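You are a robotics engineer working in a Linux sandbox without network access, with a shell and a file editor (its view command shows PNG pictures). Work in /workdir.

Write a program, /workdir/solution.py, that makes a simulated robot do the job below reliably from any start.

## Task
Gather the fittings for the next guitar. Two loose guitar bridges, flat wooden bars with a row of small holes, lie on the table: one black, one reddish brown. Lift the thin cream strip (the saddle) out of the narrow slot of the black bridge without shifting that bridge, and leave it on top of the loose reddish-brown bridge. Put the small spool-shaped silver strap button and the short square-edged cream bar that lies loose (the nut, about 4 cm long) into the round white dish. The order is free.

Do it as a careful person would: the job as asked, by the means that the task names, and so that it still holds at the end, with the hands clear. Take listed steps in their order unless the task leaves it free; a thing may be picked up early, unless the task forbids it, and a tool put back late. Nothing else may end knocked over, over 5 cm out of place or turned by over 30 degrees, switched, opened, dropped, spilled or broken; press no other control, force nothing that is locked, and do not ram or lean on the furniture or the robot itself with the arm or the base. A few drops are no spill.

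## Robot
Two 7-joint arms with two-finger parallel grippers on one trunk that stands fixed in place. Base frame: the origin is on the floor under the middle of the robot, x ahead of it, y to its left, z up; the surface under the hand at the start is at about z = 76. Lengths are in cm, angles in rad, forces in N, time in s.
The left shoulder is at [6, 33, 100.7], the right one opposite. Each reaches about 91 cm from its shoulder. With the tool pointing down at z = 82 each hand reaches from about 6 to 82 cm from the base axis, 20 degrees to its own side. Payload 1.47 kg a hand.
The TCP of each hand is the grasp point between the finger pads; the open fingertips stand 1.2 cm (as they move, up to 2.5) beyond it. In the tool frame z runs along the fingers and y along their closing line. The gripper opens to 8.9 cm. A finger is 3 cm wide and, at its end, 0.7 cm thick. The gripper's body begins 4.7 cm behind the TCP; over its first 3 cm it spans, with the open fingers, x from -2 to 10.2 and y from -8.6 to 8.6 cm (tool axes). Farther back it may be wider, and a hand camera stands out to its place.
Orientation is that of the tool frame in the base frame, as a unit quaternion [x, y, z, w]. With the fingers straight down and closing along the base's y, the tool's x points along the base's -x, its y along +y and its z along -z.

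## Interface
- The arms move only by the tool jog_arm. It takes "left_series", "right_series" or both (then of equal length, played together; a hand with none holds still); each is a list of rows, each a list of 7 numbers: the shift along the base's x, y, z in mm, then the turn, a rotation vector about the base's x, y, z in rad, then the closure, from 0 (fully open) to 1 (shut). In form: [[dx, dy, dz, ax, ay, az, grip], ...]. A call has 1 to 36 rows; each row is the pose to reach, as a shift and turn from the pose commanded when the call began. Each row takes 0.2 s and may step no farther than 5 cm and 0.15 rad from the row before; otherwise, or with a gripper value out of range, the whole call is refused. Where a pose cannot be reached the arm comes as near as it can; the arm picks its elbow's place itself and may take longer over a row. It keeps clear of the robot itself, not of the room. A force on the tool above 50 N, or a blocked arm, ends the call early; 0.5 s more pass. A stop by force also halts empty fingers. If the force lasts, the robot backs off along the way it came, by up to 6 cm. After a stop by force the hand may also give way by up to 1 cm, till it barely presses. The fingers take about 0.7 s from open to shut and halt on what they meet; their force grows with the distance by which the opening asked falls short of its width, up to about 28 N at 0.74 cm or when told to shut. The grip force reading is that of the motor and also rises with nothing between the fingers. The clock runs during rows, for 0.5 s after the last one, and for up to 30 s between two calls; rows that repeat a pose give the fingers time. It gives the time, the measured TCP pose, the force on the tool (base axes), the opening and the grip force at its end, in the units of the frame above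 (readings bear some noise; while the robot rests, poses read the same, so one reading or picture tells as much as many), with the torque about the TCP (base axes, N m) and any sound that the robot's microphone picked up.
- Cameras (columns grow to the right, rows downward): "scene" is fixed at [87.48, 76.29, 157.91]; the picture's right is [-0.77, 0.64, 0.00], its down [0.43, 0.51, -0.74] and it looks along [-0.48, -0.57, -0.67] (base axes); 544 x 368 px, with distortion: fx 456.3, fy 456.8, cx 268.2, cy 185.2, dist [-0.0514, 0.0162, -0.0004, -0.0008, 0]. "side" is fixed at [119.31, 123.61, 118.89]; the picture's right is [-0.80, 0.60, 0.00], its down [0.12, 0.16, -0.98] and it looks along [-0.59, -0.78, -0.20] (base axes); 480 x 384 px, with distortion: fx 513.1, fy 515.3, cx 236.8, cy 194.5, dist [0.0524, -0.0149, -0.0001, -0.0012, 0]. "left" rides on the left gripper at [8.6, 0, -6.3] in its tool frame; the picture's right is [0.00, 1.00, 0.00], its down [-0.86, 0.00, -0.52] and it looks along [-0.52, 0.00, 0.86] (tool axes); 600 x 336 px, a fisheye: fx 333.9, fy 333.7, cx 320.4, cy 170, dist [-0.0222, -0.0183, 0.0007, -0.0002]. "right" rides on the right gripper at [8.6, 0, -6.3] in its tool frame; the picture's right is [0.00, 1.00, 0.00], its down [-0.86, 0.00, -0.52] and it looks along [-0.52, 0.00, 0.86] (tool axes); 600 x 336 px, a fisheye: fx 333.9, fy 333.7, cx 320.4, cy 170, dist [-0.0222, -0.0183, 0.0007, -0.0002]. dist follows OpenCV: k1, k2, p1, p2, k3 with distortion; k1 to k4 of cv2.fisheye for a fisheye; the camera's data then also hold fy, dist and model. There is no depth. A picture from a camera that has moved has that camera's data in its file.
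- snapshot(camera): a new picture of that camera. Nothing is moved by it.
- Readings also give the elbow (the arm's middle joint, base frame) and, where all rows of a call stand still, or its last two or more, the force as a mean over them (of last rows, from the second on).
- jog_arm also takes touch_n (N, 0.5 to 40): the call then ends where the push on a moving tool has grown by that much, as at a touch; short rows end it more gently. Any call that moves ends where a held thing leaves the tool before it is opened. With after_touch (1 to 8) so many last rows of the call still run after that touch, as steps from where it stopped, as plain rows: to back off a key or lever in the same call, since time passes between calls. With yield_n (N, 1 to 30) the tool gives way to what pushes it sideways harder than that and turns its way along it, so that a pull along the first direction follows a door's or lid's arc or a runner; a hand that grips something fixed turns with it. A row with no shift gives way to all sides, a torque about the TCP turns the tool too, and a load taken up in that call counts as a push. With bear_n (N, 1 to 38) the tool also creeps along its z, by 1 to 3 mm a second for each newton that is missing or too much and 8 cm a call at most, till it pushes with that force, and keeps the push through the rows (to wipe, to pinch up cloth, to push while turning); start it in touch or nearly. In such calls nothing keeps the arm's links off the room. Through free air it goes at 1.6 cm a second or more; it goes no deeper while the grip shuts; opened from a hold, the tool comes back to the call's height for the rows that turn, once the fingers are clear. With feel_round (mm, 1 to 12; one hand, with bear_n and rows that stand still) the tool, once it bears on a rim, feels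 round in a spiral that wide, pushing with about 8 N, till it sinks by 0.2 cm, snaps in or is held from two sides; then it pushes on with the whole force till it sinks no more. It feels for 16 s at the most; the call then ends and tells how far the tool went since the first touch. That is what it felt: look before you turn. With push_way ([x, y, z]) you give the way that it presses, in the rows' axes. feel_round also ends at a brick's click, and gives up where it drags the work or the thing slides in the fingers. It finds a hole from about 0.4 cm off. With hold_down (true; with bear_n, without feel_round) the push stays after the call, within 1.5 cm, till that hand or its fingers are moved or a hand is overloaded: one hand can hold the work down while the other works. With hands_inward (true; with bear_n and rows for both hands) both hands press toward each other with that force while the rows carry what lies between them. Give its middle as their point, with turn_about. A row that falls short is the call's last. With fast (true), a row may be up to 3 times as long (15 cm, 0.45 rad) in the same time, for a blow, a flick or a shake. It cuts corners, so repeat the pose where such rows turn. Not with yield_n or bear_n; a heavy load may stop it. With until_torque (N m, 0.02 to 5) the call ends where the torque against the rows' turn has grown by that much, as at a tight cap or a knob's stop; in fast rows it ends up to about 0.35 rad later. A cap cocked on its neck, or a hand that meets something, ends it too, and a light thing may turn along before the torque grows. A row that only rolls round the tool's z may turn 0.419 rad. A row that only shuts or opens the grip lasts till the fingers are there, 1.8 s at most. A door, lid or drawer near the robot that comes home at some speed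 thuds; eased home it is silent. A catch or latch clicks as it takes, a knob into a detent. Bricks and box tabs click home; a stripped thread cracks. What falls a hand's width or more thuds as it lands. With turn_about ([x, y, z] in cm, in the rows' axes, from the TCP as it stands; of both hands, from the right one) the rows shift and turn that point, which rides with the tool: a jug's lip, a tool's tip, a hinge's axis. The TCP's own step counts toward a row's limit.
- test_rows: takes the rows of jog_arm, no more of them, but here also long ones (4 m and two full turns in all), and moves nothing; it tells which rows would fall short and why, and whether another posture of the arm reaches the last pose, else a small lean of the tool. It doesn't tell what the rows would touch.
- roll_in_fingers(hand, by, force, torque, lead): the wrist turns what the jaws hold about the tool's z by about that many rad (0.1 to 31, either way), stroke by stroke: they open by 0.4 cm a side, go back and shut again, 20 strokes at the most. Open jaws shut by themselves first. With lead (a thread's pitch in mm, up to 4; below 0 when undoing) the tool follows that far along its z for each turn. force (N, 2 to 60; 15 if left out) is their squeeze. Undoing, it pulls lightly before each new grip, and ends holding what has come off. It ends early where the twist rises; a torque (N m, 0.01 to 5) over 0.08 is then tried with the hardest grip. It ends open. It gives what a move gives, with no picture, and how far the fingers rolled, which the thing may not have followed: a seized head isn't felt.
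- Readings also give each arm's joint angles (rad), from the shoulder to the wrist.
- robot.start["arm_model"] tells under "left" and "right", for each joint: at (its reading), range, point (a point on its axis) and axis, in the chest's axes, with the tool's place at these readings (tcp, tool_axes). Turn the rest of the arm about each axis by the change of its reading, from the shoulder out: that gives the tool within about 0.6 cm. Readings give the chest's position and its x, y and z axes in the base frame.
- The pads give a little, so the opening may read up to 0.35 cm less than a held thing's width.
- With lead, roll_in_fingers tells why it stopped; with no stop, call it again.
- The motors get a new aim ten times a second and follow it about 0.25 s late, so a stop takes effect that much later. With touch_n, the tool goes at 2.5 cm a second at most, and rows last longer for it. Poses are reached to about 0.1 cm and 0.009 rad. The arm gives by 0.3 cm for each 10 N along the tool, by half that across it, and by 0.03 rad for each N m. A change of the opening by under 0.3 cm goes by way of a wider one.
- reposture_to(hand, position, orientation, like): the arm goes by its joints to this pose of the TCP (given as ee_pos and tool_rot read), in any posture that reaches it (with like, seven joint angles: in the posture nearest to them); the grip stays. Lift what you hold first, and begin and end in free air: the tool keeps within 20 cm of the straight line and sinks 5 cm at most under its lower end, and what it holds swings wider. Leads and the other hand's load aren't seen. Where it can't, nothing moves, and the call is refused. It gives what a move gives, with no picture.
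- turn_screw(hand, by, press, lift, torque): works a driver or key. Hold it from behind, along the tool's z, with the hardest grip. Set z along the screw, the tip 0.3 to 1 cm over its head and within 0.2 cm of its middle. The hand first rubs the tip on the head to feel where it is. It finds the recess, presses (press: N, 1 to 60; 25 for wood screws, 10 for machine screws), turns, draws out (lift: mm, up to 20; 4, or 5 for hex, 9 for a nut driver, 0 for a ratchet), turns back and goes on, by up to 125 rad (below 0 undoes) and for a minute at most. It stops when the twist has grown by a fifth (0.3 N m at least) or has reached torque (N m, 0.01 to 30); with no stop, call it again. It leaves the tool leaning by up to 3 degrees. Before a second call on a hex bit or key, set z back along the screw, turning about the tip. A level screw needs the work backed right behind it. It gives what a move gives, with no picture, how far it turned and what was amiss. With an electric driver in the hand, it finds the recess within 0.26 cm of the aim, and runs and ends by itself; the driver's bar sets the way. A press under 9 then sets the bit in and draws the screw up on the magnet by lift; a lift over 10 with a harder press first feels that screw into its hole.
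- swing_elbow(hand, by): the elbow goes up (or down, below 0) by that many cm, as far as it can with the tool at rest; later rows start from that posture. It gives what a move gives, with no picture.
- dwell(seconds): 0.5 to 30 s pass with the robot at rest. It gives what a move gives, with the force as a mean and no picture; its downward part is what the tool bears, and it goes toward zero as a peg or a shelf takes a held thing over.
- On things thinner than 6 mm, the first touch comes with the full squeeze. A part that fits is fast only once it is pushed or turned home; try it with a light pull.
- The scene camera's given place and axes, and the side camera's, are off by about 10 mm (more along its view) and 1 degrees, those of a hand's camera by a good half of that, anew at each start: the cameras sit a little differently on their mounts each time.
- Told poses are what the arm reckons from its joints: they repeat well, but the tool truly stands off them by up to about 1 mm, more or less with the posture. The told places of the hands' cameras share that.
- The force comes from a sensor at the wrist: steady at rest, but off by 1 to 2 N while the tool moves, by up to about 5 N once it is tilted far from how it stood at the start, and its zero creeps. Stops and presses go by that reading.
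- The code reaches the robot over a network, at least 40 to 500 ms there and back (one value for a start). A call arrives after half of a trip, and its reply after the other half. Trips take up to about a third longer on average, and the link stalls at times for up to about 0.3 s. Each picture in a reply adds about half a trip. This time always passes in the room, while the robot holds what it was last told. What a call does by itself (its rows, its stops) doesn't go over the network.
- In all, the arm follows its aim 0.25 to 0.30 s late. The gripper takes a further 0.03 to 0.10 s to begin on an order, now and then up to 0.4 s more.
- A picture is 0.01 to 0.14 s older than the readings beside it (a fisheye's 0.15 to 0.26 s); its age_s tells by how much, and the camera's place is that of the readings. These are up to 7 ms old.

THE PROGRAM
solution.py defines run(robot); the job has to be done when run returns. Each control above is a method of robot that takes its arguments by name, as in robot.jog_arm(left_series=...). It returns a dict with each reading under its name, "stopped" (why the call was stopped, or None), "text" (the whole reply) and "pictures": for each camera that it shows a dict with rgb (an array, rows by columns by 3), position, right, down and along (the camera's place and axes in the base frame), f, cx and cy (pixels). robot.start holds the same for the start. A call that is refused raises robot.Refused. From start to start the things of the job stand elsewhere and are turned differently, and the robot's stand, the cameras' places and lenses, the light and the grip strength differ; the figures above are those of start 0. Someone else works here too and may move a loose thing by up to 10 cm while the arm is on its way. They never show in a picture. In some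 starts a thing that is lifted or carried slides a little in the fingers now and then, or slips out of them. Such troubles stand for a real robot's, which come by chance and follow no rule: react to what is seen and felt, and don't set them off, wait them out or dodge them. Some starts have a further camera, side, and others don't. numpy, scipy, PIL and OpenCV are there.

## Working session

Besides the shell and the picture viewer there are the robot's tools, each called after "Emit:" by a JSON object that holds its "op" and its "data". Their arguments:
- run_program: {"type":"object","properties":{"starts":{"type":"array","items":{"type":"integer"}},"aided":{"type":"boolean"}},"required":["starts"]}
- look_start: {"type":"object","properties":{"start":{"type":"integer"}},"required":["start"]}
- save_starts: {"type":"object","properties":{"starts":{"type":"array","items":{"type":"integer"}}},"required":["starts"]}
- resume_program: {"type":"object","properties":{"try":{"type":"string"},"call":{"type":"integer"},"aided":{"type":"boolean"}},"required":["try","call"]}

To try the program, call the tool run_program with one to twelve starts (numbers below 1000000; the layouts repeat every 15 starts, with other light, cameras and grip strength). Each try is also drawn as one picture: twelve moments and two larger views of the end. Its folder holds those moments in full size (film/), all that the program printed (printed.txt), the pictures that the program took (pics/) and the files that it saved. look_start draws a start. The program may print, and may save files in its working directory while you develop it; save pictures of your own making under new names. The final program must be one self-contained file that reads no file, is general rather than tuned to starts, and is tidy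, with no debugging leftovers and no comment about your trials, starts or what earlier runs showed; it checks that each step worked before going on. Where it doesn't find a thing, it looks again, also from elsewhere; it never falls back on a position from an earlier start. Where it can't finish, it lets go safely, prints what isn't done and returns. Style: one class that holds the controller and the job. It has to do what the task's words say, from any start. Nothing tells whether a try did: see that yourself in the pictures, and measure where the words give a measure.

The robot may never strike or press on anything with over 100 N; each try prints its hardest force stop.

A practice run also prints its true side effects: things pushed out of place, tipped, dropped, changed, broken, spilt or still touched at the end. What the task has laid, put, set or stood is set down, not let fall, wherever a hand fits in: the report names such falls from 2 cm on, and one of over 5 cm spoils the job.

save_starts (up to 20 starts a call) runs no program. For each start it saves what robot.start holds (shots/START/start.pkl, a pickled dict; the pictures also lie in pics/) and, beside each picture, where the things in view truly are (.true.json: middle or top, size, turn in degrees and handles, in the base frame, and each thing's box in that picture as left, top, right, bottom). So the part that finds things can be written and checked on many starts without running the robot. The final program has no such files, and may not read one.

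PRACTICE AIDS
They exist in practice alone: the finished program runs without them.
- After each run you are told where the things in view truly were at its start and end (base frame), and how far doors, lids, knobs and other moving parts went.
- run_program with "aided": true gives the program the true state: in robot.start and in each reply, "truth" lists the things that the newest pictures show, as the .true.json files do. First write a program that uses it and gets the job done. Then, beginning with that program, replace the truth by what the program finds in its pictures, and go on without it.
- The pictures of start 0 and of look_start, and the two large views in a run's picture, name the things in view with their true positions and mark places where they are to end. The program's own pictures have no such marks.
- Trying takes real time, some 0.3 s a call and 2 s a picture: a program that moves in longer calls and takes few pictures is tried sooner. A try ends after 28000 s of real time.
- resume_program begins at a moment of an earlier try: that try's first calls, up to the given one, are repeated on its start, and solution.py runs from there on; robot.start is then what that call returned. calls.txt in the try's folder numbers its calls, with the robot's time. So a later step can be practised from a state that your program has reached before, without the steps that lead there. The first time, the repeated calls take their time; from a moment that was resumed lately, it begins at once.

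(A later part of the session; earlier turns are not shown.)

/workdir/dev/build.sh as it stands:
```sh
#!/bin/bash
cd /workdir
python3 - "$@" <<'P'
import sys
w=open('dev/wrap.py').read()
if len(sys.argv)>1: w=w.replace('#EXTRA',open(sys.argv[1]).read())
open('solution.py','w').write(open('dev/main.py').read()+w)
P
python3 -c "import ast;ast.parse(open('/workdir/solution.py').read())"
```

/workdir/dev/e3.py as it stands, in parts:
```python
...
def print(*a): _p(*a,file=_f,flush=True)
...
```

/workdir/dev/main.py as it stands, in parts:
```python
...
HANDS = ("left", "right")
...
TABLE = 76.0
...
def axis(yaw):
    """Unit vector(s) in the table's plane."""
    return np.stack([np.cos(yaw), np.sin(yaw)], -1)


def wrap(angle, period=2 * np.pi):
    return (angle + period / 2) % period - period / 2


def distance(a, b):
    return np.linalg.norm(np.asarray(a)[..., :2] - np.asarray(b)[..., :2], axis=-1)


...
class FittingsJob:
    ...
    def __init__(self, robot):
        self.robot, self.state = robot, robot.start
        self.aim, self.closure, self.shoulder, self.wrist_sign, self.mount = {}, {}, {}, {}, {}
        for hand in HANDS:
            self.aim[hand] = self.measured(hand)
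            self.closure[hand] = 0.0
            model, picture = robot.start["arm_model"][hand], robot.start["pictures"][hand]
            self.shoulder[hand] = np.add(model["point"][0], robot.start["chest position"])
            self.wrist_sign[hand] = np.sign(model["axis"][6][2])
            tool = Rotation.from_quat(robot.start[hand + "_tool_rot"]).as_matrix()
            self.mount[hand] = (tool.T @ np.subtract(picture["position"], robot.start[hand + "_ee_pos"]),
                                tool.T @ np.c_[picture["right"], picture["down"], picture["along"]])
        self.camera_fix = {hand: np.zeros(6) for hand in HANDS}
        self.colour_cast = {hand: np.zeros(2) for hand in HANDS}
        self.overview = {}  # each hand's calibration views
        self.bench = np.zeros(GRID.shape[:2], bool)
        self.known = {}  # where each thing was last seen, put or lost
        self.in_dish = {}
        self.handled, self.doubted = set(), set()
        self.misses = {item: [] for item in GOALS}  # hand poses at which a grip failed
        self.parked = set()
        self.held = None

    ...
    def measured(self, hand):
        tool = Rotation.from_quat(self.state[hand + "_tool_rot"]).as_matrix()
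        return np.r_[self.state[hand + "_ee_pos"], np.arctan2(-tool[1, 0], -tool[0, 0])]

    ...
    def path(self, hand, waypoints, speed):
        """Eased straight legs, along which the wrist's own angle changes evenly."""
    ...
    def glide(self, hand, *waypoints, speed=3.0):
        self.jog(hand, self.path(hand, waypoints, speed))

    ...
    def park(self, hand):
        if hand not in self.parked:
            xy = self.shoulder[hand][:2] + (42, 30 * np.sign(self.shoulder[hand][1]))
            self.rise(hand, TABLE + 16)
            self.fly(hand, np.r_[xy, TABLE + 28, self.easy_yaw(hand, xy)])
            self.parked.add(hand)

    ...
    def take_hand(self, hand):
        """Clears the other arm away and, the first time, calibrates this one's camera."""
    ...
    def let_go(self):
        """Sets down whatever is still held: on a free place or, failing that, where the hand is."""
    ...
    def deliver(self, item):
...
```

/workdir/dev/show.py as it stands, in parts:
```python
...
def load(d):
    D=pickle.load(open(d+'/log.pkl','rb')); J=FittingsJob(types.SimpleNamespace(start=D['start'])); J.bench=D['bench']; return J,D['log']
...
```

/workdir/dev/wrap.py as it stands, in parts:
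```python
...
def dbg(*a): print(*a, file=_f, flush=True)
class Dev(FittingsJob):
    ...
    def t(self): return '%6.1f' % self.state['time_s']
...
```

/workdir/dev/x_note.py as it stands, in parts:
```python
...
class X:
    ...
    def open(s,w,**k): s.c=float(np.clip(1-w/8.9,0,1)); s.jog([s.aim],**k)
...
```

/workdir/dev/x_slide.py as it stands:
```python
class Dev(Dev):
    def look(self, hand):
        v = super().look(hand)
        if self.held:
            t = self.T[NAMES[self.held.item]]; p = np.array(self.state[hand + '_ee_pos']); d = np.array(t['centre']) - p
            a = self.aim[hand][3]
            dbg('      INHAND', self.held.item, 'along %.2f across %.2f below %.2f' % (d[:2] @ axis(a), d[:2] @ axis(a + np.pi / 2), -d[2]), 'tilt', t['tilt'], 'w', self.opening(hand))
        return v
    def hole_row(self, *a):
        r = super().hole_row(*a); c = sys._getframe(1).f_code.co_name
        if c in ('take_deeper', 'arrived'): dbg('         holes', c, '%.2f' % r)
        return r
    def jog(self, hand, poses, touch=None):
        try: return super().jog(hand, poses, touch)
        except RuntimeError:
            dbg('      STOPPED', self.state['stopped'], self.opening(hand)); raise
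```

Emit:
{"op": "run_program", "data": {"starts": [106,113,117,4007,6004,102011,156000,331509], "aided": true}}

```text
start 106: the program ran to its end; ended at 241 s after 132 calls; force stops 0; side effects: none; picture: runs/032_start106/film.png
truly, at the start (base frame, cm): bone saddle middle [69.2, 10.3, 77.1], turned -33.0 degrees; rosewood bridge middle [35.8, -19.1, 76.4], turned -112.0 degrees; strap button middle [38.4, -2.6, 76.7], turned 70.0 degrees; glue dish middle [46.1, -25.8, 77.7], turned 178.0 degrees; bone nut middle [32.1, -0.5, 76.3], turned 138.0 degrees; ebony bridge middle [68.9, 9.7, 76.7], turned -33.0 degrees; notebook cover middle [64.0, 52.9, 77.0], turned to -0.0 degrees (shut 0.0, open 170.0); black notebook middle [64.0, 52.9, 76.5], turned 8.0 degrees
truly, at the end (base frame, cm): bone saddle middle [36.0, -19.0, 77.3], turned -111.0 degrees; rosewood bridge middle [35.8, -19.1, 76.4], turned -112.0 degrees; strap button middle [46.6, -25.6, 77.5], turned 97.0 degrees; glue dish middle [46.2, -25.8, 77.7], turned 177.0 degrees; bone nut middle [45.2, -26.0, 77.1], turned 98.0 degrees; ebony bridge middle [68.8, 9.7, 76.7], turned -33.0 degrees; glue brush middle [63.5, -59.0, 76.8], turned 92.0 degrees; notebook cover middle [64.0, 52.9, 77.0], turned to -0.0 degrees (shut 0.0, open 170.0); black notebook middle [64.0, 52.9, 76.5], turned 8.0 degrees; moisture meter key middle [66.6, -80.4, 78.2], slid to -0.0 (shut 0.0, open 0.2); moisture meter middle [67.1, -78.5, 77.1], turned 75.0 degrees; beeswax block middle [77.0, -74.0, 77.0], turned 60.0 degrees; felt buffing block middle [77.0, -84.0, 77.5], turned 20.0 degrees
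truly, parts that move: notebook cover turns from 0 (shut) to 170 (open) degrees: -0 at the start, -0 to -0 on the way, -0 at the end; moisture meter key slides from 0 (shut) to 2 (open) mm: -0 at the start, -0 to -0 on the way, -0 at the end
All three fittings are in place.

start 113: the program ran to its end; ended at 193 s after 130 calls; force stops 0; side effects: none; picture: runs/032_start113/film.png
truly, at the start (base frame, cm): bone saddle middle [69.2, 15.3, 77.1], turned -33.0 degrees; rosewood bridge middle [52.8, -16.6, 76.4], turned -159.0 degrees; strap button middle [45.4, -24.1, 76.7], turned -143.0 degrees; glue dish middle [53.0, -28.5, 77.7], turned -87.0 degrees; bone nut middle [50.1, -6.5, 76.3], turned 41.0 degrees; ebony bridge middle [68.9, 14.7, 76.7], turned -33.0 degrees; notebook cover middle [64.0, 57.9, 77.0], turned to -0.0 degrees (shut 0.0, open 170.0); black notebook middle [64.0, 57.9, 76.5], turned 8.0 degrees
truly, at the end (base frame, cm): bone saddle middle [53.0, -16.3, 77.3], turned -159.0 degrees; rosewood bridge middle [52.8, -16.6, 76.4], turned -159.0 degrees; strap button middle [53.1, -27.9, 77.5], turned -164.0 degrees; glue dish middle [53.0, -28.4, 77.7], turned -87.0 degrees; bone nut middle [53.5, -29.7, 77.1], turned 21.0 degrees; ebony bridge middle [68.9, 14.8, 76.7], turned -34.0 degrees; notebook cover middle [64.0, 57.9, 77.0], turned to -0.0 degrees (shut 0.0, open 170.0); black notebook middle [64.0, 57.9, 76.5], turned 8.0 degrees; glue brush middle [63.5, -54.0, 76.8], turned 92.0 degrees; moisture meter key middle [66.6, -75.4, 78.2], slid to -0.0 (shut 0.0, open 0.2); moisture meter middle [67.1, -73.5, 77.1], turned 75.0 degrees; beeswax block middle [77.0, -69.0, 77.0], turned 60.0 degrees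; felt buffing block middle [77.0, -79.0, 77.5], turned 20.0 degrees
truly, parts that move: notebook cover turns from 0 (shut) to 170 (open) degrees: -0 at the start, -0 to -0 on the way, -0 at the end; moisture meter key slides from 0 (shut) to 2 (open) mm: -0 at the start, -0 to -0 on the way, -0 at the end
All three fittings are in place.

start 117: the program ran to its end; ended at 231 s after 134 calls; force stops 0; side effects: none; picture: runs/032_start117/film.png
truly, at the start (base frame, cm): bone saddle middle [69.2, 10.3, 77.1], turned -33.0 degrees; rosewood bridge middle [31.6, -6.6, 76.4], turned -76.0 degrees; strap button middle [46.6, -11.0, 76.7], turned -128.0 degrees; glue dish middle [54.4, -28.5, 77.7], turned -68.0 degrees; bone nut middle [34.4, -37.7, 76.3], turned -53.0 degrees; ebony bridge middle [68.9, 9.7, 76.7], turned -33.0 degrees; paper note middle [64.8, -1.7, 76.2], its own corners [[62.8, -7.1, 76.0], [69.9, -4.2, 76.1], [66.7, 3.6, 76.3], [59.6, 0.8, 76.0]], 100% lying open; pebble middle [70.1, -0.3, 76.9], turned 50.0 degrees; bridge pin middle [74.0, -0.3, 76.6], turned 25.0 degrees; pebble middle [76.8, 1.9, 76.9], turned 0.0 degrees; glue brush middle [63.5, -59.0, 76.8], turned 92.0 degrees; bridge pin middle [79.8, 1.2, 76.6], turned 12.0 degrees
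truly, at the end (base frame, cm): bone saddle middle [31.7, -6.9, 77.3], turned 104.0 degrees; rosewood bridge middle [31.6, -6.6, 76.4], turned -76.0 degrees; strap button middle [54.8, -28.5, 77.5], turned 142.0 degrees; glue dish middle [54.3, -28.6, 77.7], turned -69.0 degrees; bone nut middle [53.7, -29.4, 77.1], turned -35.0 degrees; ebony bridge middle [68.9, 9.8, 76.7], turned -33.0 degrees; glue brush middle [63.5, -59.0, 76.8], turned 92.0 degrees; notebook cover middle [64.0, 52.9, 77.0], turned to -0.0 degrees (shut 0.0, open 170.0); black notebook middle [64.0, 52.9, 76.5], turned 8.0 degrees; moisture meter key middle [66.6, -80.4, 78.2], slid to -0.0 (shut 0.0, open 0.2); moisture meter middle [67.1, -78.5, 77.1], turned 75.0 degrees; beeswax block middle [77.0, -74.0, 77.0], turned 60.0 degrees; felt buffing block middle [77.0, -84.0, 77.5], turned 20.0 degrees
truly, parts that move: notebook cover turns from 0 (shut) to 170 (open) degrees: -0 at the start, -0 to -0 on the way, -0 at the end; moisture meter key slides from 0 (shut) to 2 (open) mm: -0 at the start, -0 to -0 on the way, -0 at the end
All three fittings are in place.

start 4007: the program ran to its end; ended at 223 s after 130 calls; force stops 0; side effects: none; picture: runs/032_start4007/film.png
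truly, at the start (base frame, cm): bone saddle middle [69.2, 20.3, 77.1], turned -33.0 degrees; rosewood bridge middle [39.3, 8.5, 76.4], turned 166.0 degrees; strap button middle [40.9, -7.4, 76.7], turned 60.0 degrees; glue dish middle [33.5, -24.8, 77.7], turned -174.0 degrees; bone nut middle [48.0, -27.5, 76.3], turned -103.0 degrees; ebony bridge middle [68.9, 19.7, 76.7], turned -33.0 degrees; notebook cover middle [64.0, 62.9, 77.0], turned to -0.0 degrees (shut 0.0, open 170.0); black notebook middle [64.0, 62.9, 76.5], turned 8.0 degrees
truly, at the end (base frame, cm): bone saddle middle [39.4, 8.4, 77.3], turned 166.0 degrees; rosewood bridge middle [39.3, 8.5, 76.4], turned 166.0 degrees; strap button middle [33.2, -24.4, 77.5], turned 86.0 degrees; glue dish middle [33.5, -24.8, 77.7], turned -174.0 degrees; bone nut middle [34.3, -24.8, 77.1], turned -94.0 degrees; ebony bridge middle [68.9, 19.8, 76.7], turned -34.0 degrees; notebook cover middle [64.0, 62.9, 77.0], turned to -0.0 degrees (shut 0.0, open 170.0); black notebook middle [64.0, 62.9, 76.5], turned 8.0 degrees; moisture meter key middle [66.6, -70.4, 78.2], slid to -0.0 (shut 0.0, open 0.2); moisture meter middle [67.1, -68.5, 77.1], turned 75.0 degrees; glue brush middle [63.5, -49.0, 76.8], turned 92.0 degrees; beeswax block middle [77.0, -64.0, 77.0], turned 60.0 degrees; felt buffing block middle [77.0, -74.0, 77.5], turned 20.0 degrees
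truly, parts that move: notebook cover turns from 0 (shut) to 170 (open) degrees: -0 at the start, -0 to -0 on the way, -0 at the end; moisture meter key slides from 0 (shut) to 2 (open) mm: -0 at the start, -0 to -0 on the way, -0 at the end
All three fittings are in place.

start 6004: the program ran to its end; ended at 217 s after 130 calls; force stops 0; side effects: none; picture: runs/032_start6004/film.png
truly, at the start (base frame, cm): bone saddle middle [74.2, 20.3, 77.1], turned -33.0 degrees; rosewood bridge middle [55.0, 9.9, 76.4], turned -180.0 degrees; strap button middle [61.4, -14.9, 76.7], turned -126.0 degrees; glue dish middle [54.4, 2.3, 77.7], turned -15.0 degrees; bone nut middle [46.7, -30.9, 76.3], turned 49.0 degrees; ebony bridge middle [73.9, 19.7, 76.7], turned -33.0 degrees; notebook cover middle [69.0, 62.9, 77.0], turned to -0.0 degrees (shut 0.0, open 170.0); black notebook middle [69.0, 62.9, 76.5], turned 8.0 degrees
truly, at the end (base frame, cm): bone saddle middle [55.6, 10.0, 77.3], turned -179.0 degrees; rosewood bridge middle [55.0, 9.9, 76.4], turned -180.0 degrees; strap button middle [54.1, 2.4, 77.5], turned -96.0 degrees; glue dish middle [54.6, 2.2, 77.7], turned -15.0 degrees; bone nut middle [55.4, 2.1, 77.1], turned 82.0 degrees; ebony bridge middle [73.8, 19.7, 76.7], turned -33.0 degrees; notebook cover middle [69.0, 62.9, 77.0], turned to -0.0 degrees (shut 0.0, open 170.0); black notebook middle [69.0, 62.9, 76.5], turned 8.0 degrees; moisture meter key middle [71.6, -70.4, 78.2], slid to -0.0 (shut 0.0, open 0.2); moisture meter middle [72.1, -68.5, 77.1], turned 75.0 degrees; glue brush middle [68.5, -49.0, 76.8], turned 92.0 degrees; beeswax block middle [82.0, -64.0, 77.0], turned 60.0 degrees; felt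 buffing block middle [82.0, -74.0, 77.5], turned 20.0 degrees
truly, parts that move: notebook cover turns from 0 (shut) to 170 (open) degrees: -0 at the start, -0 to -0 on the way, -0 at the end; moisture meter key slides from 0 (shut) to 2 (open) mm: -0 at the start, -0 to -0 on the way, -0 at the end
All three fittings are in place.

start 102011: the program ran to its end; ended at 221 s after 132 calls; force stops 0; side effects: none; picture: runs/032_start102011/film.png
truly, at the start (base frame, cm): bone saddle middle [69.2, 20.3, 77.1], turned -33.0 degrees; rosewood bridge middle [50.1, -5.7, 76.4], turned -62.0 degrees; strap button middle [30.2, -6.8, 76.7], turned -118.0 degrees; glue dish middle [43.7, -25.1, 77.7], turned 75.0 degrees; bone nut middle [48.4, -33.5, 76.3], turned -11.0 degrees; ebony bridge middle [68.9, 19.7, 76.7], turned -33.0 degrees; notebook cover middle [64.0, 62.9, 77.0], turned to -0.0 degrees (shut 0.0, open 170.0); black notebook middle [64.0, 62.9, 76.5], turned 8.0 degrees
truly, at the end (base frame, cm): bone saddle middle [50.3, -5.8, 77.3], turned 118.0 degrees; rosewood bridge middle [50.1, -5.7, 76.4], turned -62.0 degrees; strap button middle [44.6, -15.0, 77.5], turned -164.0 degrees; glue dish middle [44.4, -15.4, 77.7], turned 76.0 degrees; bone nut middle [44.7, -16.2, 77.1], turned 15.0 degrees; ebony bridge middle [68.9, 19.8, 76.7], turned -34.0 degrees; notebook cover middle [64.0, 62.9, 77.0], turned to -0.0 degrees (shut 0.0, open 170.0); black notebook middle [64.0, 62.9, 76.5], turned 8.0 degrees; moisture meter key middle [66.6, -70.4, 78.2], slid to -0.0 (shut 0.0, open 0.2); moisture meter middle [67.1, -68.5, 77.1], turned 75.0 degrees; glue brush middle [63.5, -49.0, 76.8], turned 92.0 degrees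; beeswax block middle [77.0, -64.0, 77.0], turned 60.0 degrees; felt buffing block middle [77.0, -74.0, 77.5], turned 20.0 degrees
truly, parts that move: notebook cover turns from 0 (shut) to 170 (open) degrees: -0 at the start, -0 to -0 on the way, -0 at the end; moisture meter key slides from 0 (shut) to 2 (open) mm: -0 at the start, -0 to -0 on the way, -0 at the end
All three fittings are in place.

start 156000: the program ran to its end; ended at 252 s after 150 calls; force stops 0; side effects: none; picture: runs/032_start156000/film.png
truly, at the start (base frame, cm): bone saddle middle [74.2, 20.3, 77.1], turned -33.0 degrees; rosewood bridge middle [52.4, -10.7, 76.4], turned 109.0 degrees; strap button middle [35.8, 1.4, 76.7], turned 110.0 degrees; glue dish middle [63.2, -6.0, 77.7], turned 69.0 degrees; bone nut middle [43.5, -24.6, 76.3], turned -98.0 degrees; ebony bridge middle [73.9, 19.7, 76.7], turned -33.0 degrees; notebook cover middle [69.0, 62.9, 77.0], turned to -0.0 degrees (shut 0.0, open 170.0); black notebook middle [69.0, 62.9, 76.5], turned 8.0 degrees
truly, at the end (base frame, cm): bone saddle middle [52.4, -10.6, 77.3], turned 109.0 degrees; rosewood bridge middle [52.4, -10.7, 76.4], turned 109.0 degrees; strap button middle [62.9, -5.9, 77.5], turned 55.0 degrees; glue dish middle [63.2, -6.0, 77.7], turned 69.0 degrees; bone nut middle [64.1, -6.6, 77.1], turned -122.0 degrees; ebony bridge middle [73.9, 19.7, 76.7], turned -33.0 degrees; notebook cover middle [69.0, 62.9, 77.0], turned to -0.0 degrees (shut 0.0, open 170.0); black notebook middle [69.0, 62.9, 76.5], turned 8.0 degrees; moisture meter key middle [71.6, -70.4, 78.2], slid to -0.0 (shut 0.0, open 0.2); glue brush middle [68.5, -49.0, 76.8], turned 92.0 degrees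; moisture meter middle [72.1, -68.5, 77.1], turned 75.0 degrees; beeswax block middle [82.0, -64.0, 77.0], turned 60.0 degrees; felt buffing block middle [82.0, -74.0, 77.5], turned 20.0 degrees
truly, parts that move: notebook cover turns from 0 (shut) to 170 (open) degrees: -0 at the start, -0 to -0 on the way, -0 at the end; moisture meter key slides from 0 (shut) to 2 (open) mm: -0 at the start, -0 to -0 on the way, -0 at the end
nut: it slipped out of the fingers; trying again
All three fittings are in place.

start 331509: the program ran to its end; ended at 204 s after 131 calls; force stops 0; side effects: none; picture: runs/032_start331509/film.png
truly, at the start (base frame, cm): bone saddle middle [74.2, 20.3, 77.1], turned -33.0 degrees; rosewood bridge middle [48.1, -2.6, 76.4], turned -9.0 degrees; strap button middle [50.3, -15.8, 76.7], turned 26.0 degrees; glue dish middle [46.4, -25.3, 77.7], turned 23.0 degrees; bone nut middle [33.5, -16.9, 76.3], turned 78.0 degrees; ebony bridge middle [73.9, 19.7, 76.7], turned -33.0 degrees; notebook cover middle [69.0, 62.9, 77.0], turned to -0.0 degrees (shut 0.0, open 170.0); black notebook middle [69.0, 62.9, 76.5], turned 8.0 degrees
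truly, at the end (base frame, cm): bone saddle middle [48.1, -2.8, 77.3], turned 171.0 degrees; rosewood bridge middle [48.1, -2.6, 76.4], turned -9.0 degrees; strap button middle [46.5, -25.1, 77.5], turned 59.0 degrees; glue dish middle [46.6, -25.4, 77.7], turned 22.0 degrees; bone nut middle [47.5, -25.9, 77.1], turned 60.0 degrees; ebony bridge middle [73.8, 19.7, 76.7], turned -33.0 degrees; notebook cover middle [69.0, 62.9, 77.0], turned to -0.0 degrees (shut 0.0, open 170.0); black notebook middle [69.0, 62.9, 76.5], turned 8.0 degrees; moisture meter key middle [71.6, -70.4, 78.2], slid to -0.0 (shut 0.0, open 0.2); moisture meter middle [72.1, -68.5, 77.1], turned 75.0 degrees; glue brush middle [68.5, -49.0, 76.8], turned 92.0 degrees; beeswax block middle [82.0, -64.0, 77.0], turned 60.0 degrees; felt buffing block middle [82.0, -74.0, 77.5], turned 20.0 degrees
truly, parts that move: notebook cover turns from 0 (shut) to 170 (open) degrees: -0 at the start, -0 to -0 on the way, -0 at the end; moisture meter key slides from 0 (shut) to 2 (open) mm: -0 at the start, -0 to -0 on the way, -0 at the end
All three fittings are in place.
```

```bash
cd /workdir && cp dev/main.py solution.py; for s in 106 113 117 4007 6004 102011 156000 331509; do echo "=== $s"; awk '/ARRIVED button/{f=1} f' runs/032_start$s/dev.txt | grep -E "INHAND|touch|holes|bars (upr)" | sed -E 's/\[[^]]*\]//g; s/^ *[0-9.]* *//; s/INHAND saddle along/IN/; s/across [-0-9.]* //; s/ w 0.[0-9]*//; s/\|.*//; s/bars upright upright/up/; s/touch //' | tr '\n' ';' ; echo; done; awk '/ARRIVED nut True/{exit} 1' runs/032_start156000/dev.txt | grep -E "INHAND|touch|STOPPED|TRUTH|HELD|ARRIVED" | cut -c1-150
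```

```text
=== 106
pick  off 0.03;take_deeper  off 0.03;up 0.72  err(+0.09,-0.01,-0.0) ;pick  off 0.05;IN -0.08 below 2.06 tilt 0;IN -0.09 below 2.03 tilt 0;set_down  off 0.05;up 0.86  err(+0.04,+0.10,-0.1);holes arrived 0.00;
=== 113
pick  off 0.01;take_deeper  off -0.04;up 0.88  err(+0.06,-0.19,-0.0) ;pick  off -0.03;IN -0.29 below 2.10 tilt 0;IN -0.21 below 2.08 tilt 0;set_down  off 0.06;up 0.94  err(+0.07,-0.13,-0.7);holes arrived 0.01;
=== 117
pick  off 0.01;take_deeper  off -0.01;up 0.71  err(+0.05,+0.13,-0.1) ;pick  off 0.01;IN -0.10 below 2.30 tilt 0;IN -0.08 below 2.29 tilt 0;set_down  off 0.21;up 0.91  err(-0.05,-0.12,0.4) ;holes arrived 0.06;
=== 4007
pick  off 0.05;take_deeper  off 0.02;up 0.78  err(+0.13,+0.03,0.4) ;pick  off 0.04;IN -0.00 below 2.05 tilt 0;IN 0.05 below 2.04 tilt 0;set_down  off 0.3;up 0.90  err(-0.06,+0.08,-0.5) ;holes arrived 0.00;
=== 6004
pick  off -0.02;take_deeper  off -0.02;up 0.80  err(-0.15,-0.06,-0.2) ;pick  off -0.01;IN -0.13 below 2.03 tilt 0;IN -0.14 below 2.02 tilt 0;set_down  off -0.01;up 0.94  err(+0.05,-0.14,-0.1) ;holes arrived 0.03;
=== 102011
pick  off 0.02;take_deeper  off -0.0;up 0.83  err(+0.13,-0.01,-0.3) ;pick  off 0.04;IN -0.06 below 2.18 tilt 0;IN -0.03 below 2.18 tilt 0;set_down  off 0.17;up 0.98  err(-0.08,-0.18,0.0) ;holes arrived 0.03;
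=== 156000
pick  off 0.04;take_deeper  off -0.01;up 0.73  err(+0.18,-0.14,0.4) ;pick  off 0.03;IN 0.00 below 2.29 tilt 0;IN 0.00 below 2.24 tilt 0;set_down  off 0.25;up 0.79  err(-0.02,+0.07,0.2);holes arrived 0.01;
=== 331509
pick  off 0.03;take_deeper  off -0.01;up 0.79  err(+0.28,+0.00,0.6) ;pick  off 0.05;IN 0.01 below 2.09 tilt 0;IN -0.08 below 2.09 tilt 0;set_down  off 0.13;up 0.96  err(-0.13,+0.05,0.6);holes arrived 0.06;
  46.3 touch pick [ 43.56 -24.67  78.54  -1.71] off 0.03
      STOPPED None 0.0
  55.3 ARRIVED nut False
  71.7 touch pick [ 43.65 -24.79  78.53  -2.41] off 0.02
  77.0 HELD nut 0.93
  81.8    TRUTH bone nut [43.6, -24.6, 76.3] -138.0 -> [63.6, -6.3, 80.6] -125.0 0
      INHAND nut along 0.03 across -0.00 below 2.41 tilt 0 w 0.87
      INHAND nut along -0.02 across -0.03 below 2.41 tilt 0 w 0.87
  89.7 touch set_down [63.7  -6.49 79.51 -2.17] off 0.13
  94.7    TRUTH bone nut [63.7, -6.4, 80.6] -125.0 -> [63.7, -6.4, 77.1] -125.0 0
```

```bash
cd /workdir && cat dev/mk.sh; cat dev/x_note.py
```

```text
mk () 
{ 
    python - "$1" <<'E'
import sys
open('solution.py','w').write(open('dev/x_note.py').read().replace('#BODY','\n'.join('    '+l for l in sys.argv[1].split('\n'))))
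E

}
import numpy as np
from scipy.spatial.transform import Rotation
np.set_printoptions(precision=2,suppress=True)
def tip(o): return np.sqrt(5.5**2-(o/2-0.88)**2)-2.98
def wrap(a,p=2*np.pi): return (a+p/2)%p-p/2
class X:
    def __init__(s,r):
        s.r=r; s.T={}; s.note(r.snapshot(camera='left')); s.st=r.dwell(seconds=0.5); s.aim=s.meas(); s.c=1-2.5/8.9
    def note(s,r):
        for t in r.get('truth',[]):
            if t['name']=='bone saddle': s.T['s']=t
            if t['name']=='paper note' and abs(t['centre'][0]-67)<8: s.T['n']=t
    def meas(s):
        R=Rotation.from_quat(s.st['left_tool_rot']).as_matrix(); return np.r_[s.st['left_ee_pos'],np.arctan2(-R[1,0],-R[0,0])]
    def jog(s,P,**k):
        d=(np.array(P)-s.aim)*(10,10,10,1)
        s.st=s.r.jog_arm(left_series=[[a,b,c,0,0,y,s.c] for a,b,c,y in d.tolist()],**k); s.note(s.st)
        s.aim=np.array(P[-1],float)
        if s.st['stopped'] or 'bear_n' in k: s.aim[2]=s.meas()[2]
    def go(s,p,v=2.0,**k):
        p=np.array(p,float); n=int(max(2,np.linalg.norm(p[:3]-s.aim[:3])/v,abs(p[3]-s.aim[3])/0.1)+1)
        s.jog([s.aim+(p-s.aim)*(i+1)/n for i in range(n)],**k)
    def dz(s,d,v=1.0,**k): s.go(s.aim+(0,0,d,0),v,**k)
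    def open(s,w,**k): s.c=float(np.clip(1-w/8.9,0,1)); s.jog([s.aim],**k)
    def say(s,tag,look=False):
        if look: s.note(s.r.snapshot(camera='left'))
        t,n=s.T['s'],s.T.get('n'); w=s.st['left_width']
        print(tag,'tipz %.2f'%(s.meas()[2]-tip(w)-76),'w',w,'Fz',s.st['left_ft_force'][2],'| saddle',t['centre'],t['yaw'],t['tilt'],'note',n and n['centre'])
    def over(s,w,shift=0,turn=0,aside=0):
        t=s.T['s']; a=np.radians(t['yaw']); yaw=s.aim[3]+wrap(a+turn-s.aim[3],np.pi); u=np.array([np.cos(yaw),np.sin(yaw)])
        s.c=1-w/8.9; s.go(np.r_[np.array(t['centre'][:2])+shift*u+aside*np.array([-u[1],u[0]]),78+tip(w),yaw])
    def touch(s,f=2.5,w=None): s.go(np.r_[s.aim[:2],75.3+tip(w or s.st['left_width']),s.aim[3]],0.1,touch_n=f)
def run(robot):
    x=X(robot); x.say('start')
#BODY
```

```bash
cd /workdir && cat > dev/x_slot.py <<'E'
def run(robot):
    D = pickle.load(open('/workdir/dev/slot_state.pkl', 'rb'))
    now = robot.start
    j = Dev(SimpleNamespace(start=D['start'])); j.robot, j.state = robot, now
    j.camera_fix, j.colour_cast, j.bench = D['fix'], D['cast'], D['bench']
    j.overview = {'left': [], 'right': []}; j.parked = {'right'}; j.handled = {'nut', 'button', 'saddle'}
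    j.known = D['known']
    for h in HANDS: j.aim[h] = j.measured(h)
    j.closure = {'left': 1.0, 'right': 1 - 2.5 / 8.9}
    j.known['saddle'] = SimpleNamespace(kind="lost", xy=j.aim['left'][:2], yaw=None, top=TABLE + 0.5, score=0)
    print(j.deliver('saddle')); j.park('left')
E
python3 - <<'E'
import pickle,sys,base64,zlib
sys.path.insert(0,'dev')
D=pickle.load(open('runs/031_start277505/log.pkl','rb')); e=D['log'][-1]
st=dict(D['start']); st['pictures']={h:{k:v for k,v in st['pictures'][h].items() if k!='rgb'} for h in ('left','right')}; st.pop('truth',None)
b=base64.b64encode(zlib.compress(pickle.dumps(dict(start=st,fix=e['fix'],cast=e['cast'],bench=D['bench'],known=e['known'])))).decode()
w=open('dev/wrap.py').read().replace('#EXTRA',open('dev/x_slide.py').read())
x=open('dev/x_slot.py').read().replace("pickle.load(open('/workdir/dev/slot_state.pkl', 'rb'))","pickle.loads(__import__('zlib').decompress(__import__('base64').b64decode(%r)))"%b)
open('solution.py','w').write(open('dev/main.py').read()+w+'\n'+x)
E
```

```text
(no output)
```

Emit:
{"op": "resume_program", "data": {"try": "028_start277505", "call": 122, "aided": true}}

```text
start 277505: the program ran to its end; ended at 276 s after 38 calls; force stops 0; side effects: none; picture: runs/033_start277505/film.png
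truly, at the start (base frame, cm): bone saddle middle [69.2, 15.3, 77.1], turned -33.0 degrees; rosewood bridge middle [43.2, -2.6, 76.4], turned -109.0 degrees; strap button middle [30.1, -14.7, 76.7], turned 167.0 degrees; glue dish middle [42.1, -25.6, 77.7], turned 15.0 degrees; bone nut middle [55.3, -33.2, 76.3], turned 29.0 degrees; ebony bridge middle [68.9, 14.7, 76.7], turned -33.0 degrees; notebook cover middle [64.0, 57.9, 77.0], turned to -0.0 degrees (shut 0.0, open 170.0); black notebook middle [64.0, 57.9, 76.5], turned 8.0 degrees
truly, at the end (base frame, cm): bone saddle middle [43.0, -2.6, 77.3], turned -109.0 degrees; rosewood bridge middle [43.2, -2.6, 76.4], turned -109.0 degrees; strap button middle [42.2, -25.3, 77.5], turned -139.0 degrees; glue dish middle [42.3, -25.8, 77.7], turned 14.0 degrees; ebony bridge middle [68.9, 14.8, 76.7], turned -33.0 degrees; notebook cover middle [64.0, 57.9, 77.0], turned to -0.0 degrees (shut 0.0, open 170.0); glue brush middle [63.5, -54.0, 76.8], turned 92.0 degrees; black notebook middle [64.0, 57.9, 76.5], turned 8.0 degrees; moisture meter key middle [66.6, -75.4, 78.2], slid to -0.0 (shut 0.0, open 0.2); moisture meter middle [67.1, -73.5, 77.1], turned 75.0 degrees; beeswax block middle [77.0, -69.0, 77.0], turned 60.0 degrees; felt buffing block middle [77.0, -79.0, 77.5], turned 20.0 degrees
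truly, parts that move: notebook cover turns from 0 (shut) to 170 (open) degrees: -0 at the start, -0 to -0 on the way, -0 at the end; moisture meter key slides from 0 (shut) to 2 (open) mm: -0 at the start, -0 to -0 on the way, -0 at the end
True
```

```bash
cd /workdir && cat dev/x_slide.py > dev/x_regrip.py && cat >> dev/x_regrip.py <<'E'
class Dev(Dev):
    forced = 0
    def take_deeper(self, seated_z):
        if self.forced: return super().take_deeper(seated_z)
        self.forced = 1; hand = self.held.hand; self.known['ebony'] = self.held.thing
        k = int(self.robot.start['pictures']['right']['f'] * 100) % 4
        x, y, _, yaw = self.aim[hand]; side = axis(yaw + np.pi / 2) * (0, 0.3, -0.9, 1.3)[k]
        self.glide(hand, (x, y, seated_z + 1.6, yaw), (x + side[0], y + side[1], seated_z + 1.6, yaw + (0, 0.1, 0.3, -0.2)[k]), speed=0.5)
        dbg('FORCED', k); self.closure[hand] = 0.8
        held, self.held = self.held, None
        self.jog(hand, [self.aim[hand] + (side[0] * .5, side[1] * .5, 0, 0)])
        self.known['saddle'] = SimpleNamespace(kind='lost', xy=self.aim[hand][:2], yaw=None, top=TABLE + .5, score=0)
        raise RuntimeError('forced drop')
    def choose_grip(self, hand, item):
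        g = super().choose_grip(hand, item); t = self.T['bone saddle']; k = self.known[item]
        dbg('GRIP', k.kind, 'gentle', g.gentle, 'turn %.1f' % g.turn, 'shift %.1f' % distance(g.xy, k.xy), '| z', t['centre'][2], 'tilt', t['tilt'], 'err %.2f' % distance(k.xy, t['centre'])); return g
    def run(self):
        self.take_hand('left'); print(self.deliver('saddle')); self.let_go(); self.park('left')
E
sed -i 's/ebony bridge.}$/&/' dev/wrap.py; bash dev/build.sh dev/x_regrip.py
```

```text
(no output)
```

Emit:
{"op": "run_program", "data": {"starts": [30,31,32,33,34,35,36,37], "aided": true}}

```text
start 30: the program ran to its end; ended at 135 s after 69 calls; force stops 0; side effects: none; picture: runs/034_start30/film.png
truly, at the start (base frame, cm): bone saddle middle [74.2, 20.3, 77.1], turned -33.0 degrees; rosewood bridge middle [52.4, -10.7, 76.4], turned 109.0 degrees; strap button middle [35.8, 1.4, 76.7], turned 110.0 degrees; glue dish middle [63.2, -6.0, 77.7], turned 69.0 degrees; bone nut middle [43.5, -24.6, 76.3], turned -98.0 degrees; ebony bridge middle [73.9, 19.7, 76.7], turned -33.0 degrees; notebook cover middle [69.0, 62.9, 77.0], turned to -0.0 degrees (shut 0.0, open 170.0); black notebook middle [69.0, 62.9, 76.5], turned 8.0 degrees
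truly, at the end (base frame, cm): bone saddle middle [52.3, -10.9, 77.3], turned 108.0 degrees; rosewood bridge middle [52.4, -10.7, 76.4], turned 109.0 degrees; strap button middle [35.8, 1.4, 76.7], turned 110.0 degrees; glue dish middle [63.2, -6.0, 77.7], turned 69.0 degrees; bone nut middle [43.5, -24.6, 76.3], turned -98.0 degrees; ebony bridge middle [73.8, 19.7, 76.7], turned -33.0 degrees; notebook cover middle [69.0, 62.9, 77.0], turned to -0.0 degrees (shut 0.0, open 170.0); black notebook middle [69.0, 62.9, 76.5], turned 8.0 degrees; moisture meter key middle [71.6, -70.4, 78.2], slid to -0.0 (shut 0.0, open 0.2); moisture meter middle [72.1, -68.5, 77.1], turned 75.0 degrees; glue brush middle [68.5, -49.0, 76.8], turned 92.0 degrees; beeswax block middle [82.0, -64.0, 77.0], turned 60.0 degrees; felt buffing block middle [82.0, -74.0, 77.5], turned 20.0 degrees
truly, parts that move: notebook cover turns from 0 (shut) to 170 (open) degrees: -0 at the start, -0 to -0 on the way, -0 at the end; moisture meter key slides from 0 (shut) to 2 (open) mm: -0 at the start, -0 to -0 on the way, -0 at the end
saddle: forced drop; trying again
True

start 31: the program ran to its end; ended at 114 s after 65 calls; force stops 0; side effects: none; picture: runs/034_start31/film.png
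truly, at the start (base frame, cm): bone saddle middle [69.2, 10.3, 77.1], turned -33.0 degrees; rosewood bridge middle [35.8, -19.1, 76.4], turned -112.0 degrees; strap button middle [38.4, -2.6, 76.7], turned 70.0 degrees; glue dish middle [46.1, -25.8, 77.7], turned 178.0 degrees; bone nut middle [32.1, -0.5, 76.3], turned 138.0 degrees; ebony bridge middle [68.9, 9.7, 76.7], turned -33.0 degrees; notebook cover middle [64.0, 52.9, 77.0], turned to -0.0 degrees (shut 0.0, open 170.0); black notebook middle [64.0, 52.9, 76.5], turned 8.0 degrees
truly, at the end (base frame, cm): bone saddle middle [35.9, -18.8, 77.3], turned -111.0 degrees; rosewood bridge middle [35.8, -19.1, 76.4], turned -112.0 degrees; strap button middle [38.4, -2.6, 76.7], turned 70.0 degrees; glue dish middle [46.1, -25.8, 77.7], turned 178.0 degrees; bone nut middle [32.1, -0.5, 76.3], turned 138.0 degrees; ebony bridge middle [68.8, 9.7, 76.7], turned -33.0 degrees; glue brush middle [63.5, -59.0, 76.8], turned 92.0 degrees; notebook cover middle [64.0, 52.9, 77.0], turned to -0.0 degrees (shut 0.0, open 170.0); black notebook middle [64.0, 52.9, 76.5], turned 8.0 degrees; moisture meter key middle [66.6, -80.4, 78.2], slid to -0.0 (shut 0.0, open 0.2); moisture meter middle [67.1, -78.5, 77.1], turned 75.0 degrees; beeswax block middle [77.0, -74.0, 77.0], turned 60.0 degrees; felt buffing block middle [77.0, -84.0, 77.5], turned 20.0 degrees
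truly, parts that move: notebook cover turns from 0 (shut) to 170 (open) degrees: -0 at the start, -0 to -0 on the way, -0 at the end; moisture meter key slides from 0 (shut) to 2 (open) mm: -0 at the start, -0 to -0 on the way, -0 at the end
saddle: forced drop; trying again
True

start 32: the program ran to its end; ended at 337 s after 140 calls; force stops 8, the hardest at 50 N; side effects: none; picture: runs/034_start32/film.png
truly, at the start (base frame, cm): bone saddle middle [69.2, 20.3, 77.1], turned -33.0 degrees; rosewood bridge middle [39.3, 8.5, 76.4], turned 166.0 degrees; strap button middle [40.9, -7.4, 76.7], turned 60.0 degrees; glue dish middle [33.5, -24.8, 77.7], turned -174.0 degrees; bone nut middle [48.0, -27.5, 76.3], turned -103.0 degrees; ebony bridge middle [68.9, 19.7, 76.7], turned -33.0 degrees; notebook cover middle [64.0, 62.9, 77.0], turned to -0.0 degrees (shut 0.0, open 170.0); black notebook middle [64.0, 62.9, 76.5], turned 8.0 degrees
truly, at the end (base frame, cm): bone saddle middle [68.9, 20.2, 77.3], turned 2.0 degrees; rosewood bridge middle [39.3, 8.5, 76.4], turned 166.0 degrees; strap button middle [40.9, -7.4, 76.7], turned 60.0 degrees; glue dish middle [33.5, -24.8, 77.7], turned -174.0 degrees; bone nut middle [48.0, -27.5, 76.3], turned -103.0 degrees; ebony bridge middle [68.9, 19.8, 76.7], turned -34.0 degrees; notebook cover middle [64.0, 62.9, 77.0], turned to -0.0 degrees (shut 0.0, open 170.0); black notebook middle [64.0, 62.9, 76.5], turned 8.0 degrees; moisture meter key middle [66.6, -70.4, 78.2], slid to -0.0 (shut 0.0, open 0.2); moisture meter middle [67.1, -68.5, 77.1], turned 75.0 degrees; glue brush middle [63.5, -49.0, 76.8], turned 92.0 degrees; beeswax block middle [77.0, -64.0, 77.0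], turned 60.0 degrees; felt buffing block middle [77.0, -74.0, 77.5], turned 20.0 degrees
truly, parts that move: notebook cover turns from 0 (shut) to 170 (open) degrees: -0 at the start, -0 to -0 on the way, -0 at the end; moisture meter key slides from 0 (shut) to 2 (open) mm: -0 at the start, -0 to -0 on the way, -0 at the end
saddle: forced drop; trying again
saddle: stopped in row 24 (left hand): the force on the tool passed its limit at 50 N (the readings are from after the stop); the commanded pose is now the measured one; trying again
saddle: stopped in row 24 (left hand): the force on the tool passed its limit at 50 N (the readings are from after the stop); the commanded pose is now the measured one; trying again
saddle: stopped in row 24 (left hand): the force on the tool passed its limit at 50 N (the readings are from after the stop); the commanded pose is now the measured one; trying again
saddle: the left hand fell short of its pose; trying again
saddle: stopped in row 2 (left hand): the force on the tool passed its limit at 50 N (the readings are from after the stop); the commanded pose is now the measured one; trying again
saddle: stopped in row 24 (left hand): the force on the tool passed its limit at 50 N (the readings are from after the stop); the commanded pose is now the measured one; trying again
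saddle: stopped in row 24 (left hand): the force on the tool passed its limit at 50 N (the readings are from after the stop); the commanded pose is now the measured one; trying again
saddle: the left hand fell short of its pose; trying again
saddle: stopped in row 2 (left hand): the force on the tool passed its limit at 50 N (the readings are from after the stop); the commanded pose is now the measured one; trying again
saddle: stopped in row 24 (left hand): the force on the tool passed its limit at 50 N (the readings are from after the stop); the commanded pose is now the measured one; trying again
saddle: the left hand fell short of its pose; trying again
saddle: the left hand fell short of its pose; trying again
saddle: the left hand fell short of its pose; trying again
saddle: the left hand fell short of its pose; trying again
False

start 33: the program ran to its end; ended at 120 s after 69 calls; force stops 0; side effects: none; picture: runs/034_start33/film.png
truly, at the start (base frame, cm): bone saddle middle [74.2, 15.3, 77.1], turned -33.0 degrees; rosewood bridge middle [50.6, 2.9, 76.4], turned 16.0 degrees; strap button middle [42.0, -29.0, 76.7], turned -100.0 degrees; glue dish middle [55.0, -27.3, 77.7], turned 33.0 degrees; bone nut middle [60.7, -18.8, 76.3], turned 59.0 degrees; ebony bridge middle [73.9, 14.7, 76.7], turned -33.0 degrees; notebook cover middle [69.0, 57.9, 77.0], turned to -0.0 degrees (shut 0.0, open 170.0); black notebook middle [69.0, 57.9, 76.5], turned 8.0 degrees
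truly, at the end (base frame, cm): bone saddle middle [51.6, 3.0, 77.3], turned -164.0 degrees; rosewood bridge middle [50.6, 2.9, 76.4], turned 16.0 degrees; strap button middle [42.0, -29.0, 76.7], turned -100.0 degrees; glue dish middle [55.0, -27.3, 77.7], turned 33.0 degrees; bone nut middle [60.7, -18.8, 76.3], turned 59.0 degrees; ebony bridge middle [73.9, 14.8, 76.7], turned -33.0 degrees; notebook cover middle [69.0, 57.9, 77.0], turned to -0.0 degrees (shut 0.0, open 170.0); glue brush middle [68.5, -54.0, 76.8], turned 92.0 degrees; black notebook middle [69.0, 57.9, 76.5], turned 8.0 degrees; moisture meter key middle [71.6, -75.4, 78.2], slid to -0.0 (shut 0.0, open 0.2); moisture meter middle [72.1, -73.5, 77.1], turned 75.0 degrees; beeswax block middle [82.0, -69.0, 77.0], turned 60.0 degrees
truly, parts that move: notebook cover turns from 0 (shut) to 170 (open) degrees: -0 at the start, -0 to -0 on the way, -0 at the end; moisture meter key slides from 0 (shut) to 2 (open) mm: -0 at the start, -0 to -0 on the way, -0 at the end
saddle: forced drop; trying again
True

start 34: the program ran to its end; ended at 136 s after 68 calls; force stops 0; side effects: none; picture: runs/034_start34/film.png
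truly, at the start (base frame, cm): bone saddle middle [74.2, 20.3, 77.1], turned -33.0 degrees; rosewood bridge middle [55.0, 9.9, 76.4], turned -180.0 degrees; strap button middle [61.4, -14.9, 76.7], turned -126.0 degrees; glue dish middle [54.4, 2.3, 77.7], turned -15.0 degrees; bone nut middle [46.7, -30.9, 76.3], turned 49.0 degrees; ebony bridge middle [73.9, 19.7, 76.7], turned -33.0 degrees; paper note middle [69.8, 8.3, 76.2], its own corners [[67.8, 2.9, 76.0], [74.9, 5.8, 76.1], [71.7, 13.6, 76.3], [64.6, 10.8, 76.0]], 100% lying open
truly, at the end (base frame, cm): bone saddle middle [55.6, 9.7, 77.3], turned -179.0 degrees; rosewood bridge middle [55.0, 9.9, 76.4], turned -180.0 degrees; strap button middle [61.4, -14.9, 76.7], turned -126.0 degrees; glue dish middle [54.4, 2.3, 77.7], turned -15.0 degrees; bone nut middle [46.7, -30.9, 76.3], turned 49.0 degrees; ebony bridge middle [73.9, 19.8, 76.7], turned -33.0 degrees; notebook cover middle [69.0, 62.9, 77.0], turned to -0.0 degrees (shut 0.0, open 170.0); black notebook middle [69.0, 62.9, 76.5], turned 8.0 degrees; moisture meter key middle [71.6, -70.4, 78.2], slid to -0.0 (shut 0.0, open 0.2); glue brush middle [68.5, -49.0, 76.8], turned 92.0 degrees; moisture meter middle [72.1, -68.5, 77.1], turned 75.0 degrees; beeswax block middle [82.0, -64.0, 77.0], turned 60.0 degrees; felt buffing block middle [82.0, -74.0, 77.5], turned 20.0 degrees
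truly, parts that move: moisture meter key slides from 0 (shut) to 2 (open) mm: -0 at the start, -0 to -0 on the way, -0 at the end; notebook cover turns from 0 (shut) to 170 (open) degrees: -0 at the start, -0 to -0 on the way, -0 at the end
saddle: forced drop; trying again
True

start 35: the program ran to its end; ended at 147 s after 75 calls; force stops 0; side effects: none; picture: runs/034_start35/film.png
truly, at the start (base frame, cm): bone saddle middle [69.2, 15.3, 77.1], turned -33.0 degrees; rosewood bridge middle [43.2, -2.6, 76.4], turned -109.0 degrees; strap button middle [30.1, -14.7, 76.7], turned 167.0 degrees; glue dish middle [42.1, -25.6, 77.7], turned 15.0 degrees; bone nut middle [55.3, -33.2, 76.3], turned 29.0 degrees; ebony bridge middle [68.9, 14.7, 76.7], turned -33.0 degrees; glue brush middle [63.5, -54.0, 76.8], turned 92.0 degrees; notebook cover middle [64.0, 57.9, 77.0], turned to -0.0 degrees (shut 0.0, open 170.0); black notebook middle [64.0, 57.9, 76.5], turned 8.0 degrees
truly, at the end (base frame, cm): bone saddle middle [43.1, -2.6, 77.0], turned -110.0 degrees; rosewood bridge middle [43.2, -2.6, 76.4], turned -109.0 degrees; strap button middle [30.1, -14.7, 76.7], turned 167.0 degrees; glue dish middle [42.1, -25.6, 77.7], turned 15.0 degrees; bone nut middle [55.3, -33.2, 76.3], turned 29.0 degrees; ebony bridge middle [68.9, 14.7, 76.7], turned -33.0 degrees; notebook cover middle [64.0, 57.9, 77.0], turned to -0.0 degrees (shut 0.0, open 170.0); black notebook middle [64.0, 57.9, 76.5], turned 8.0 degrees; glue brush middle [63.5, -54.0, 76.8], turned 92.0 degrees; moisture meter key middle [66.6, -75.4, 78.2], slid to -0.0 (shut 0.0, open 0.2); moisture meter middle [67.1, -73.5, 77.1], turned 75.0 degrees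; beeswax block middle [77.0, -69.0, 77.0], turned 60.0 degrees; felt buffing block middle [77.0, -79.0, 77.5], turned 20.0 degrees
truly, parts that move: notebook cover turns from 0 (shut) to 170 (open) degrees: -0 at the start, -0 to -0 on the way, -0 at the end; moisture meter key slides from 0 (shut) to 2 (open) mm: -0 at the start, -0 to -0 on the way, -0 at the end
saddle: forced drop; trying again
saddle: it is no longer under the hand; trying again
True

start 36: the program ran to its end; ended at 125 s after 66 calls; force stops 0; side effects: none; picture: runs/034_start36/film.png
truly, at the start (base frame, cm): bone saddle middle [74.2, 20.3, 77.1], turned -33.0 degrees; rosewood bridge middle [48.6, 5.7, 76.4], turned -80.0 degrees; strap button middle [41.5, 8.6, 76.7], turned 95.0 degrees; glue dish middle [57.8, -12.1, 77.7], turned -139.0 degrees; bone nut middle [40.0, -8.7, 76.3], turned -31.0 degrees; ebony bridge middle [73.9, 19.7, 76.7], turned -33.0 degrees; paper note middle [69.8, 8.3, 76.2], its own corners [[67.8, 2.9, 76.0], [74.9, 5.8, 76.1], [71.7, 13.6, 76.3], [64.6, 10.8, 76.0]], 100% lying open
truly, at the end (base frame, cm): bone saddle middle [48.5, 6.1, 77.3], turned -80.0 degrees; rosewood bridge middle [48.6, 5.7, 76.4], turned -80.0 degrees; strap button middle [41.5, 8.6, 76.7], turned 95.0 degrees; glue dish middle [57.8, -12.1, 77.7], turned -139.0 degrees; bone nut middle [40.0, -8.7, 76.3], turned -31.0 degrees; ebony bridge middle [73.8, 19.7, 76.7], turned -33.0 degrees; notebook cover middle [69.0, 62.9, 77.0], turned to -0.0 degrees (shut 0.0, open 170.0); black notebook middle [69.0, 62.9, 76.5], turned 8.0 degrees; moisture meter key middle [71.6, -70.4, 78.2], slid to -0.0 (shut 0.0, open 0.2); moisture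 meter middle [72.1, -68.5, 77.1], turned 75.0 degrees; glue brush middle [68.5, -49.0, 76.8], turned 92.0 degrees; beeswax block middle [82.0, -64.0, 77.0], turned 60.0 degrees; felt buffing block middle [82.0, -74.0, 77.5], turned 20.0 degrees
truly, parts that move: moisture meter key slides from 0 (shut) to 2 (open) mm: -0 at the start, -0 to -0 on the way, -0 at the end; notebook cover turns from 0 (shut) to 170 (open) degrees: -0 at the start, -0 to -0 on the way, -0 at the end
saddle: forced drop; trying again
True

start 37: the program ran to its end; ended at 123 s after 67 calls; force stops 0; side effects: none; picture: runs/034_start37/film.png
truly, at the start (base frame, cm): bone saddle middle [69.2, 15.3, 77.1], turned -33.0 degrees; rosewood bridge middle [47.4, 3.6, 76.4], turned -2.0 degrees; strap button middle [50.0, -6.5, 76.7], turned -28.0 degrees; glue dish middle [58.4, -34.0, 77.7], turned -20.0 degrees; bone nut middle [42.9, -7.7, 76.3], turned -142.0 degrees; ebony bridge middle [68.9, 14.7, 76.7], turned -33.0 degrees; notebook cover middle [64.0, 57.9, 77.0], turned to -0.0 degrees (shut 0.0, open 170.0); black notebook middle [64.0, 57.9, 76.5], turned 8.0 degrees; glue brush middle [63.5, -54.0, 76.8], turned 92.0 degrees
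truly, at the end (base frame, cm): bone saddle middle [47.8, 3.7, 77.3], turned 178.0 degrees; rosewood bridge middle [47.4, 3.6, 76.4], turned -2.0 degrees; strap button middle [50.0, -6.5, 76.7], turned -28.0 degrees; glue dish middle [58.4, -34.0, 77.7], turned -20.0 degrees; bone nut middle [42.9, -7.7, 76.3], turned -142.0 degrees; ebony bridge middle [68.9, 14.7, 76.7], turned -34.0 degrees; notebook cover middle [64.0, 57.9, 77.0], turned to -0.0 degrees (shut 0.0, open 170.0); glue brush middle [63.5, -54.0, 76.8], turned 92.0 degrees; black notebook middle [64.0, 57.9, 76.5], turned 8.0 degrees; moisture meter key middle [66.6, -75.4, 78.2], slid to -0.0 (shut 0.0, open 0.2); moisture meter middle [67.1, -73.5, 77.1], turned 75.0 degrees; beeswax block middle [77.0, -69.0, 77.0], turned 60.0 degrees; felt buffing block middle [77.0, -79.0, 77.5], turned 20.0 degrees
truly, parts that move: notebook cover turns from 0 (shut) to 170 (open) degrees: -0 at the start, -0 to -0 on the way, -0 at the end; moisture meter key slides from 0 (shut) to 2 (open) mm: -0 at the start, -0 to -0 on the way, -0 at the end
saddle: forced drop; trying again
True
```

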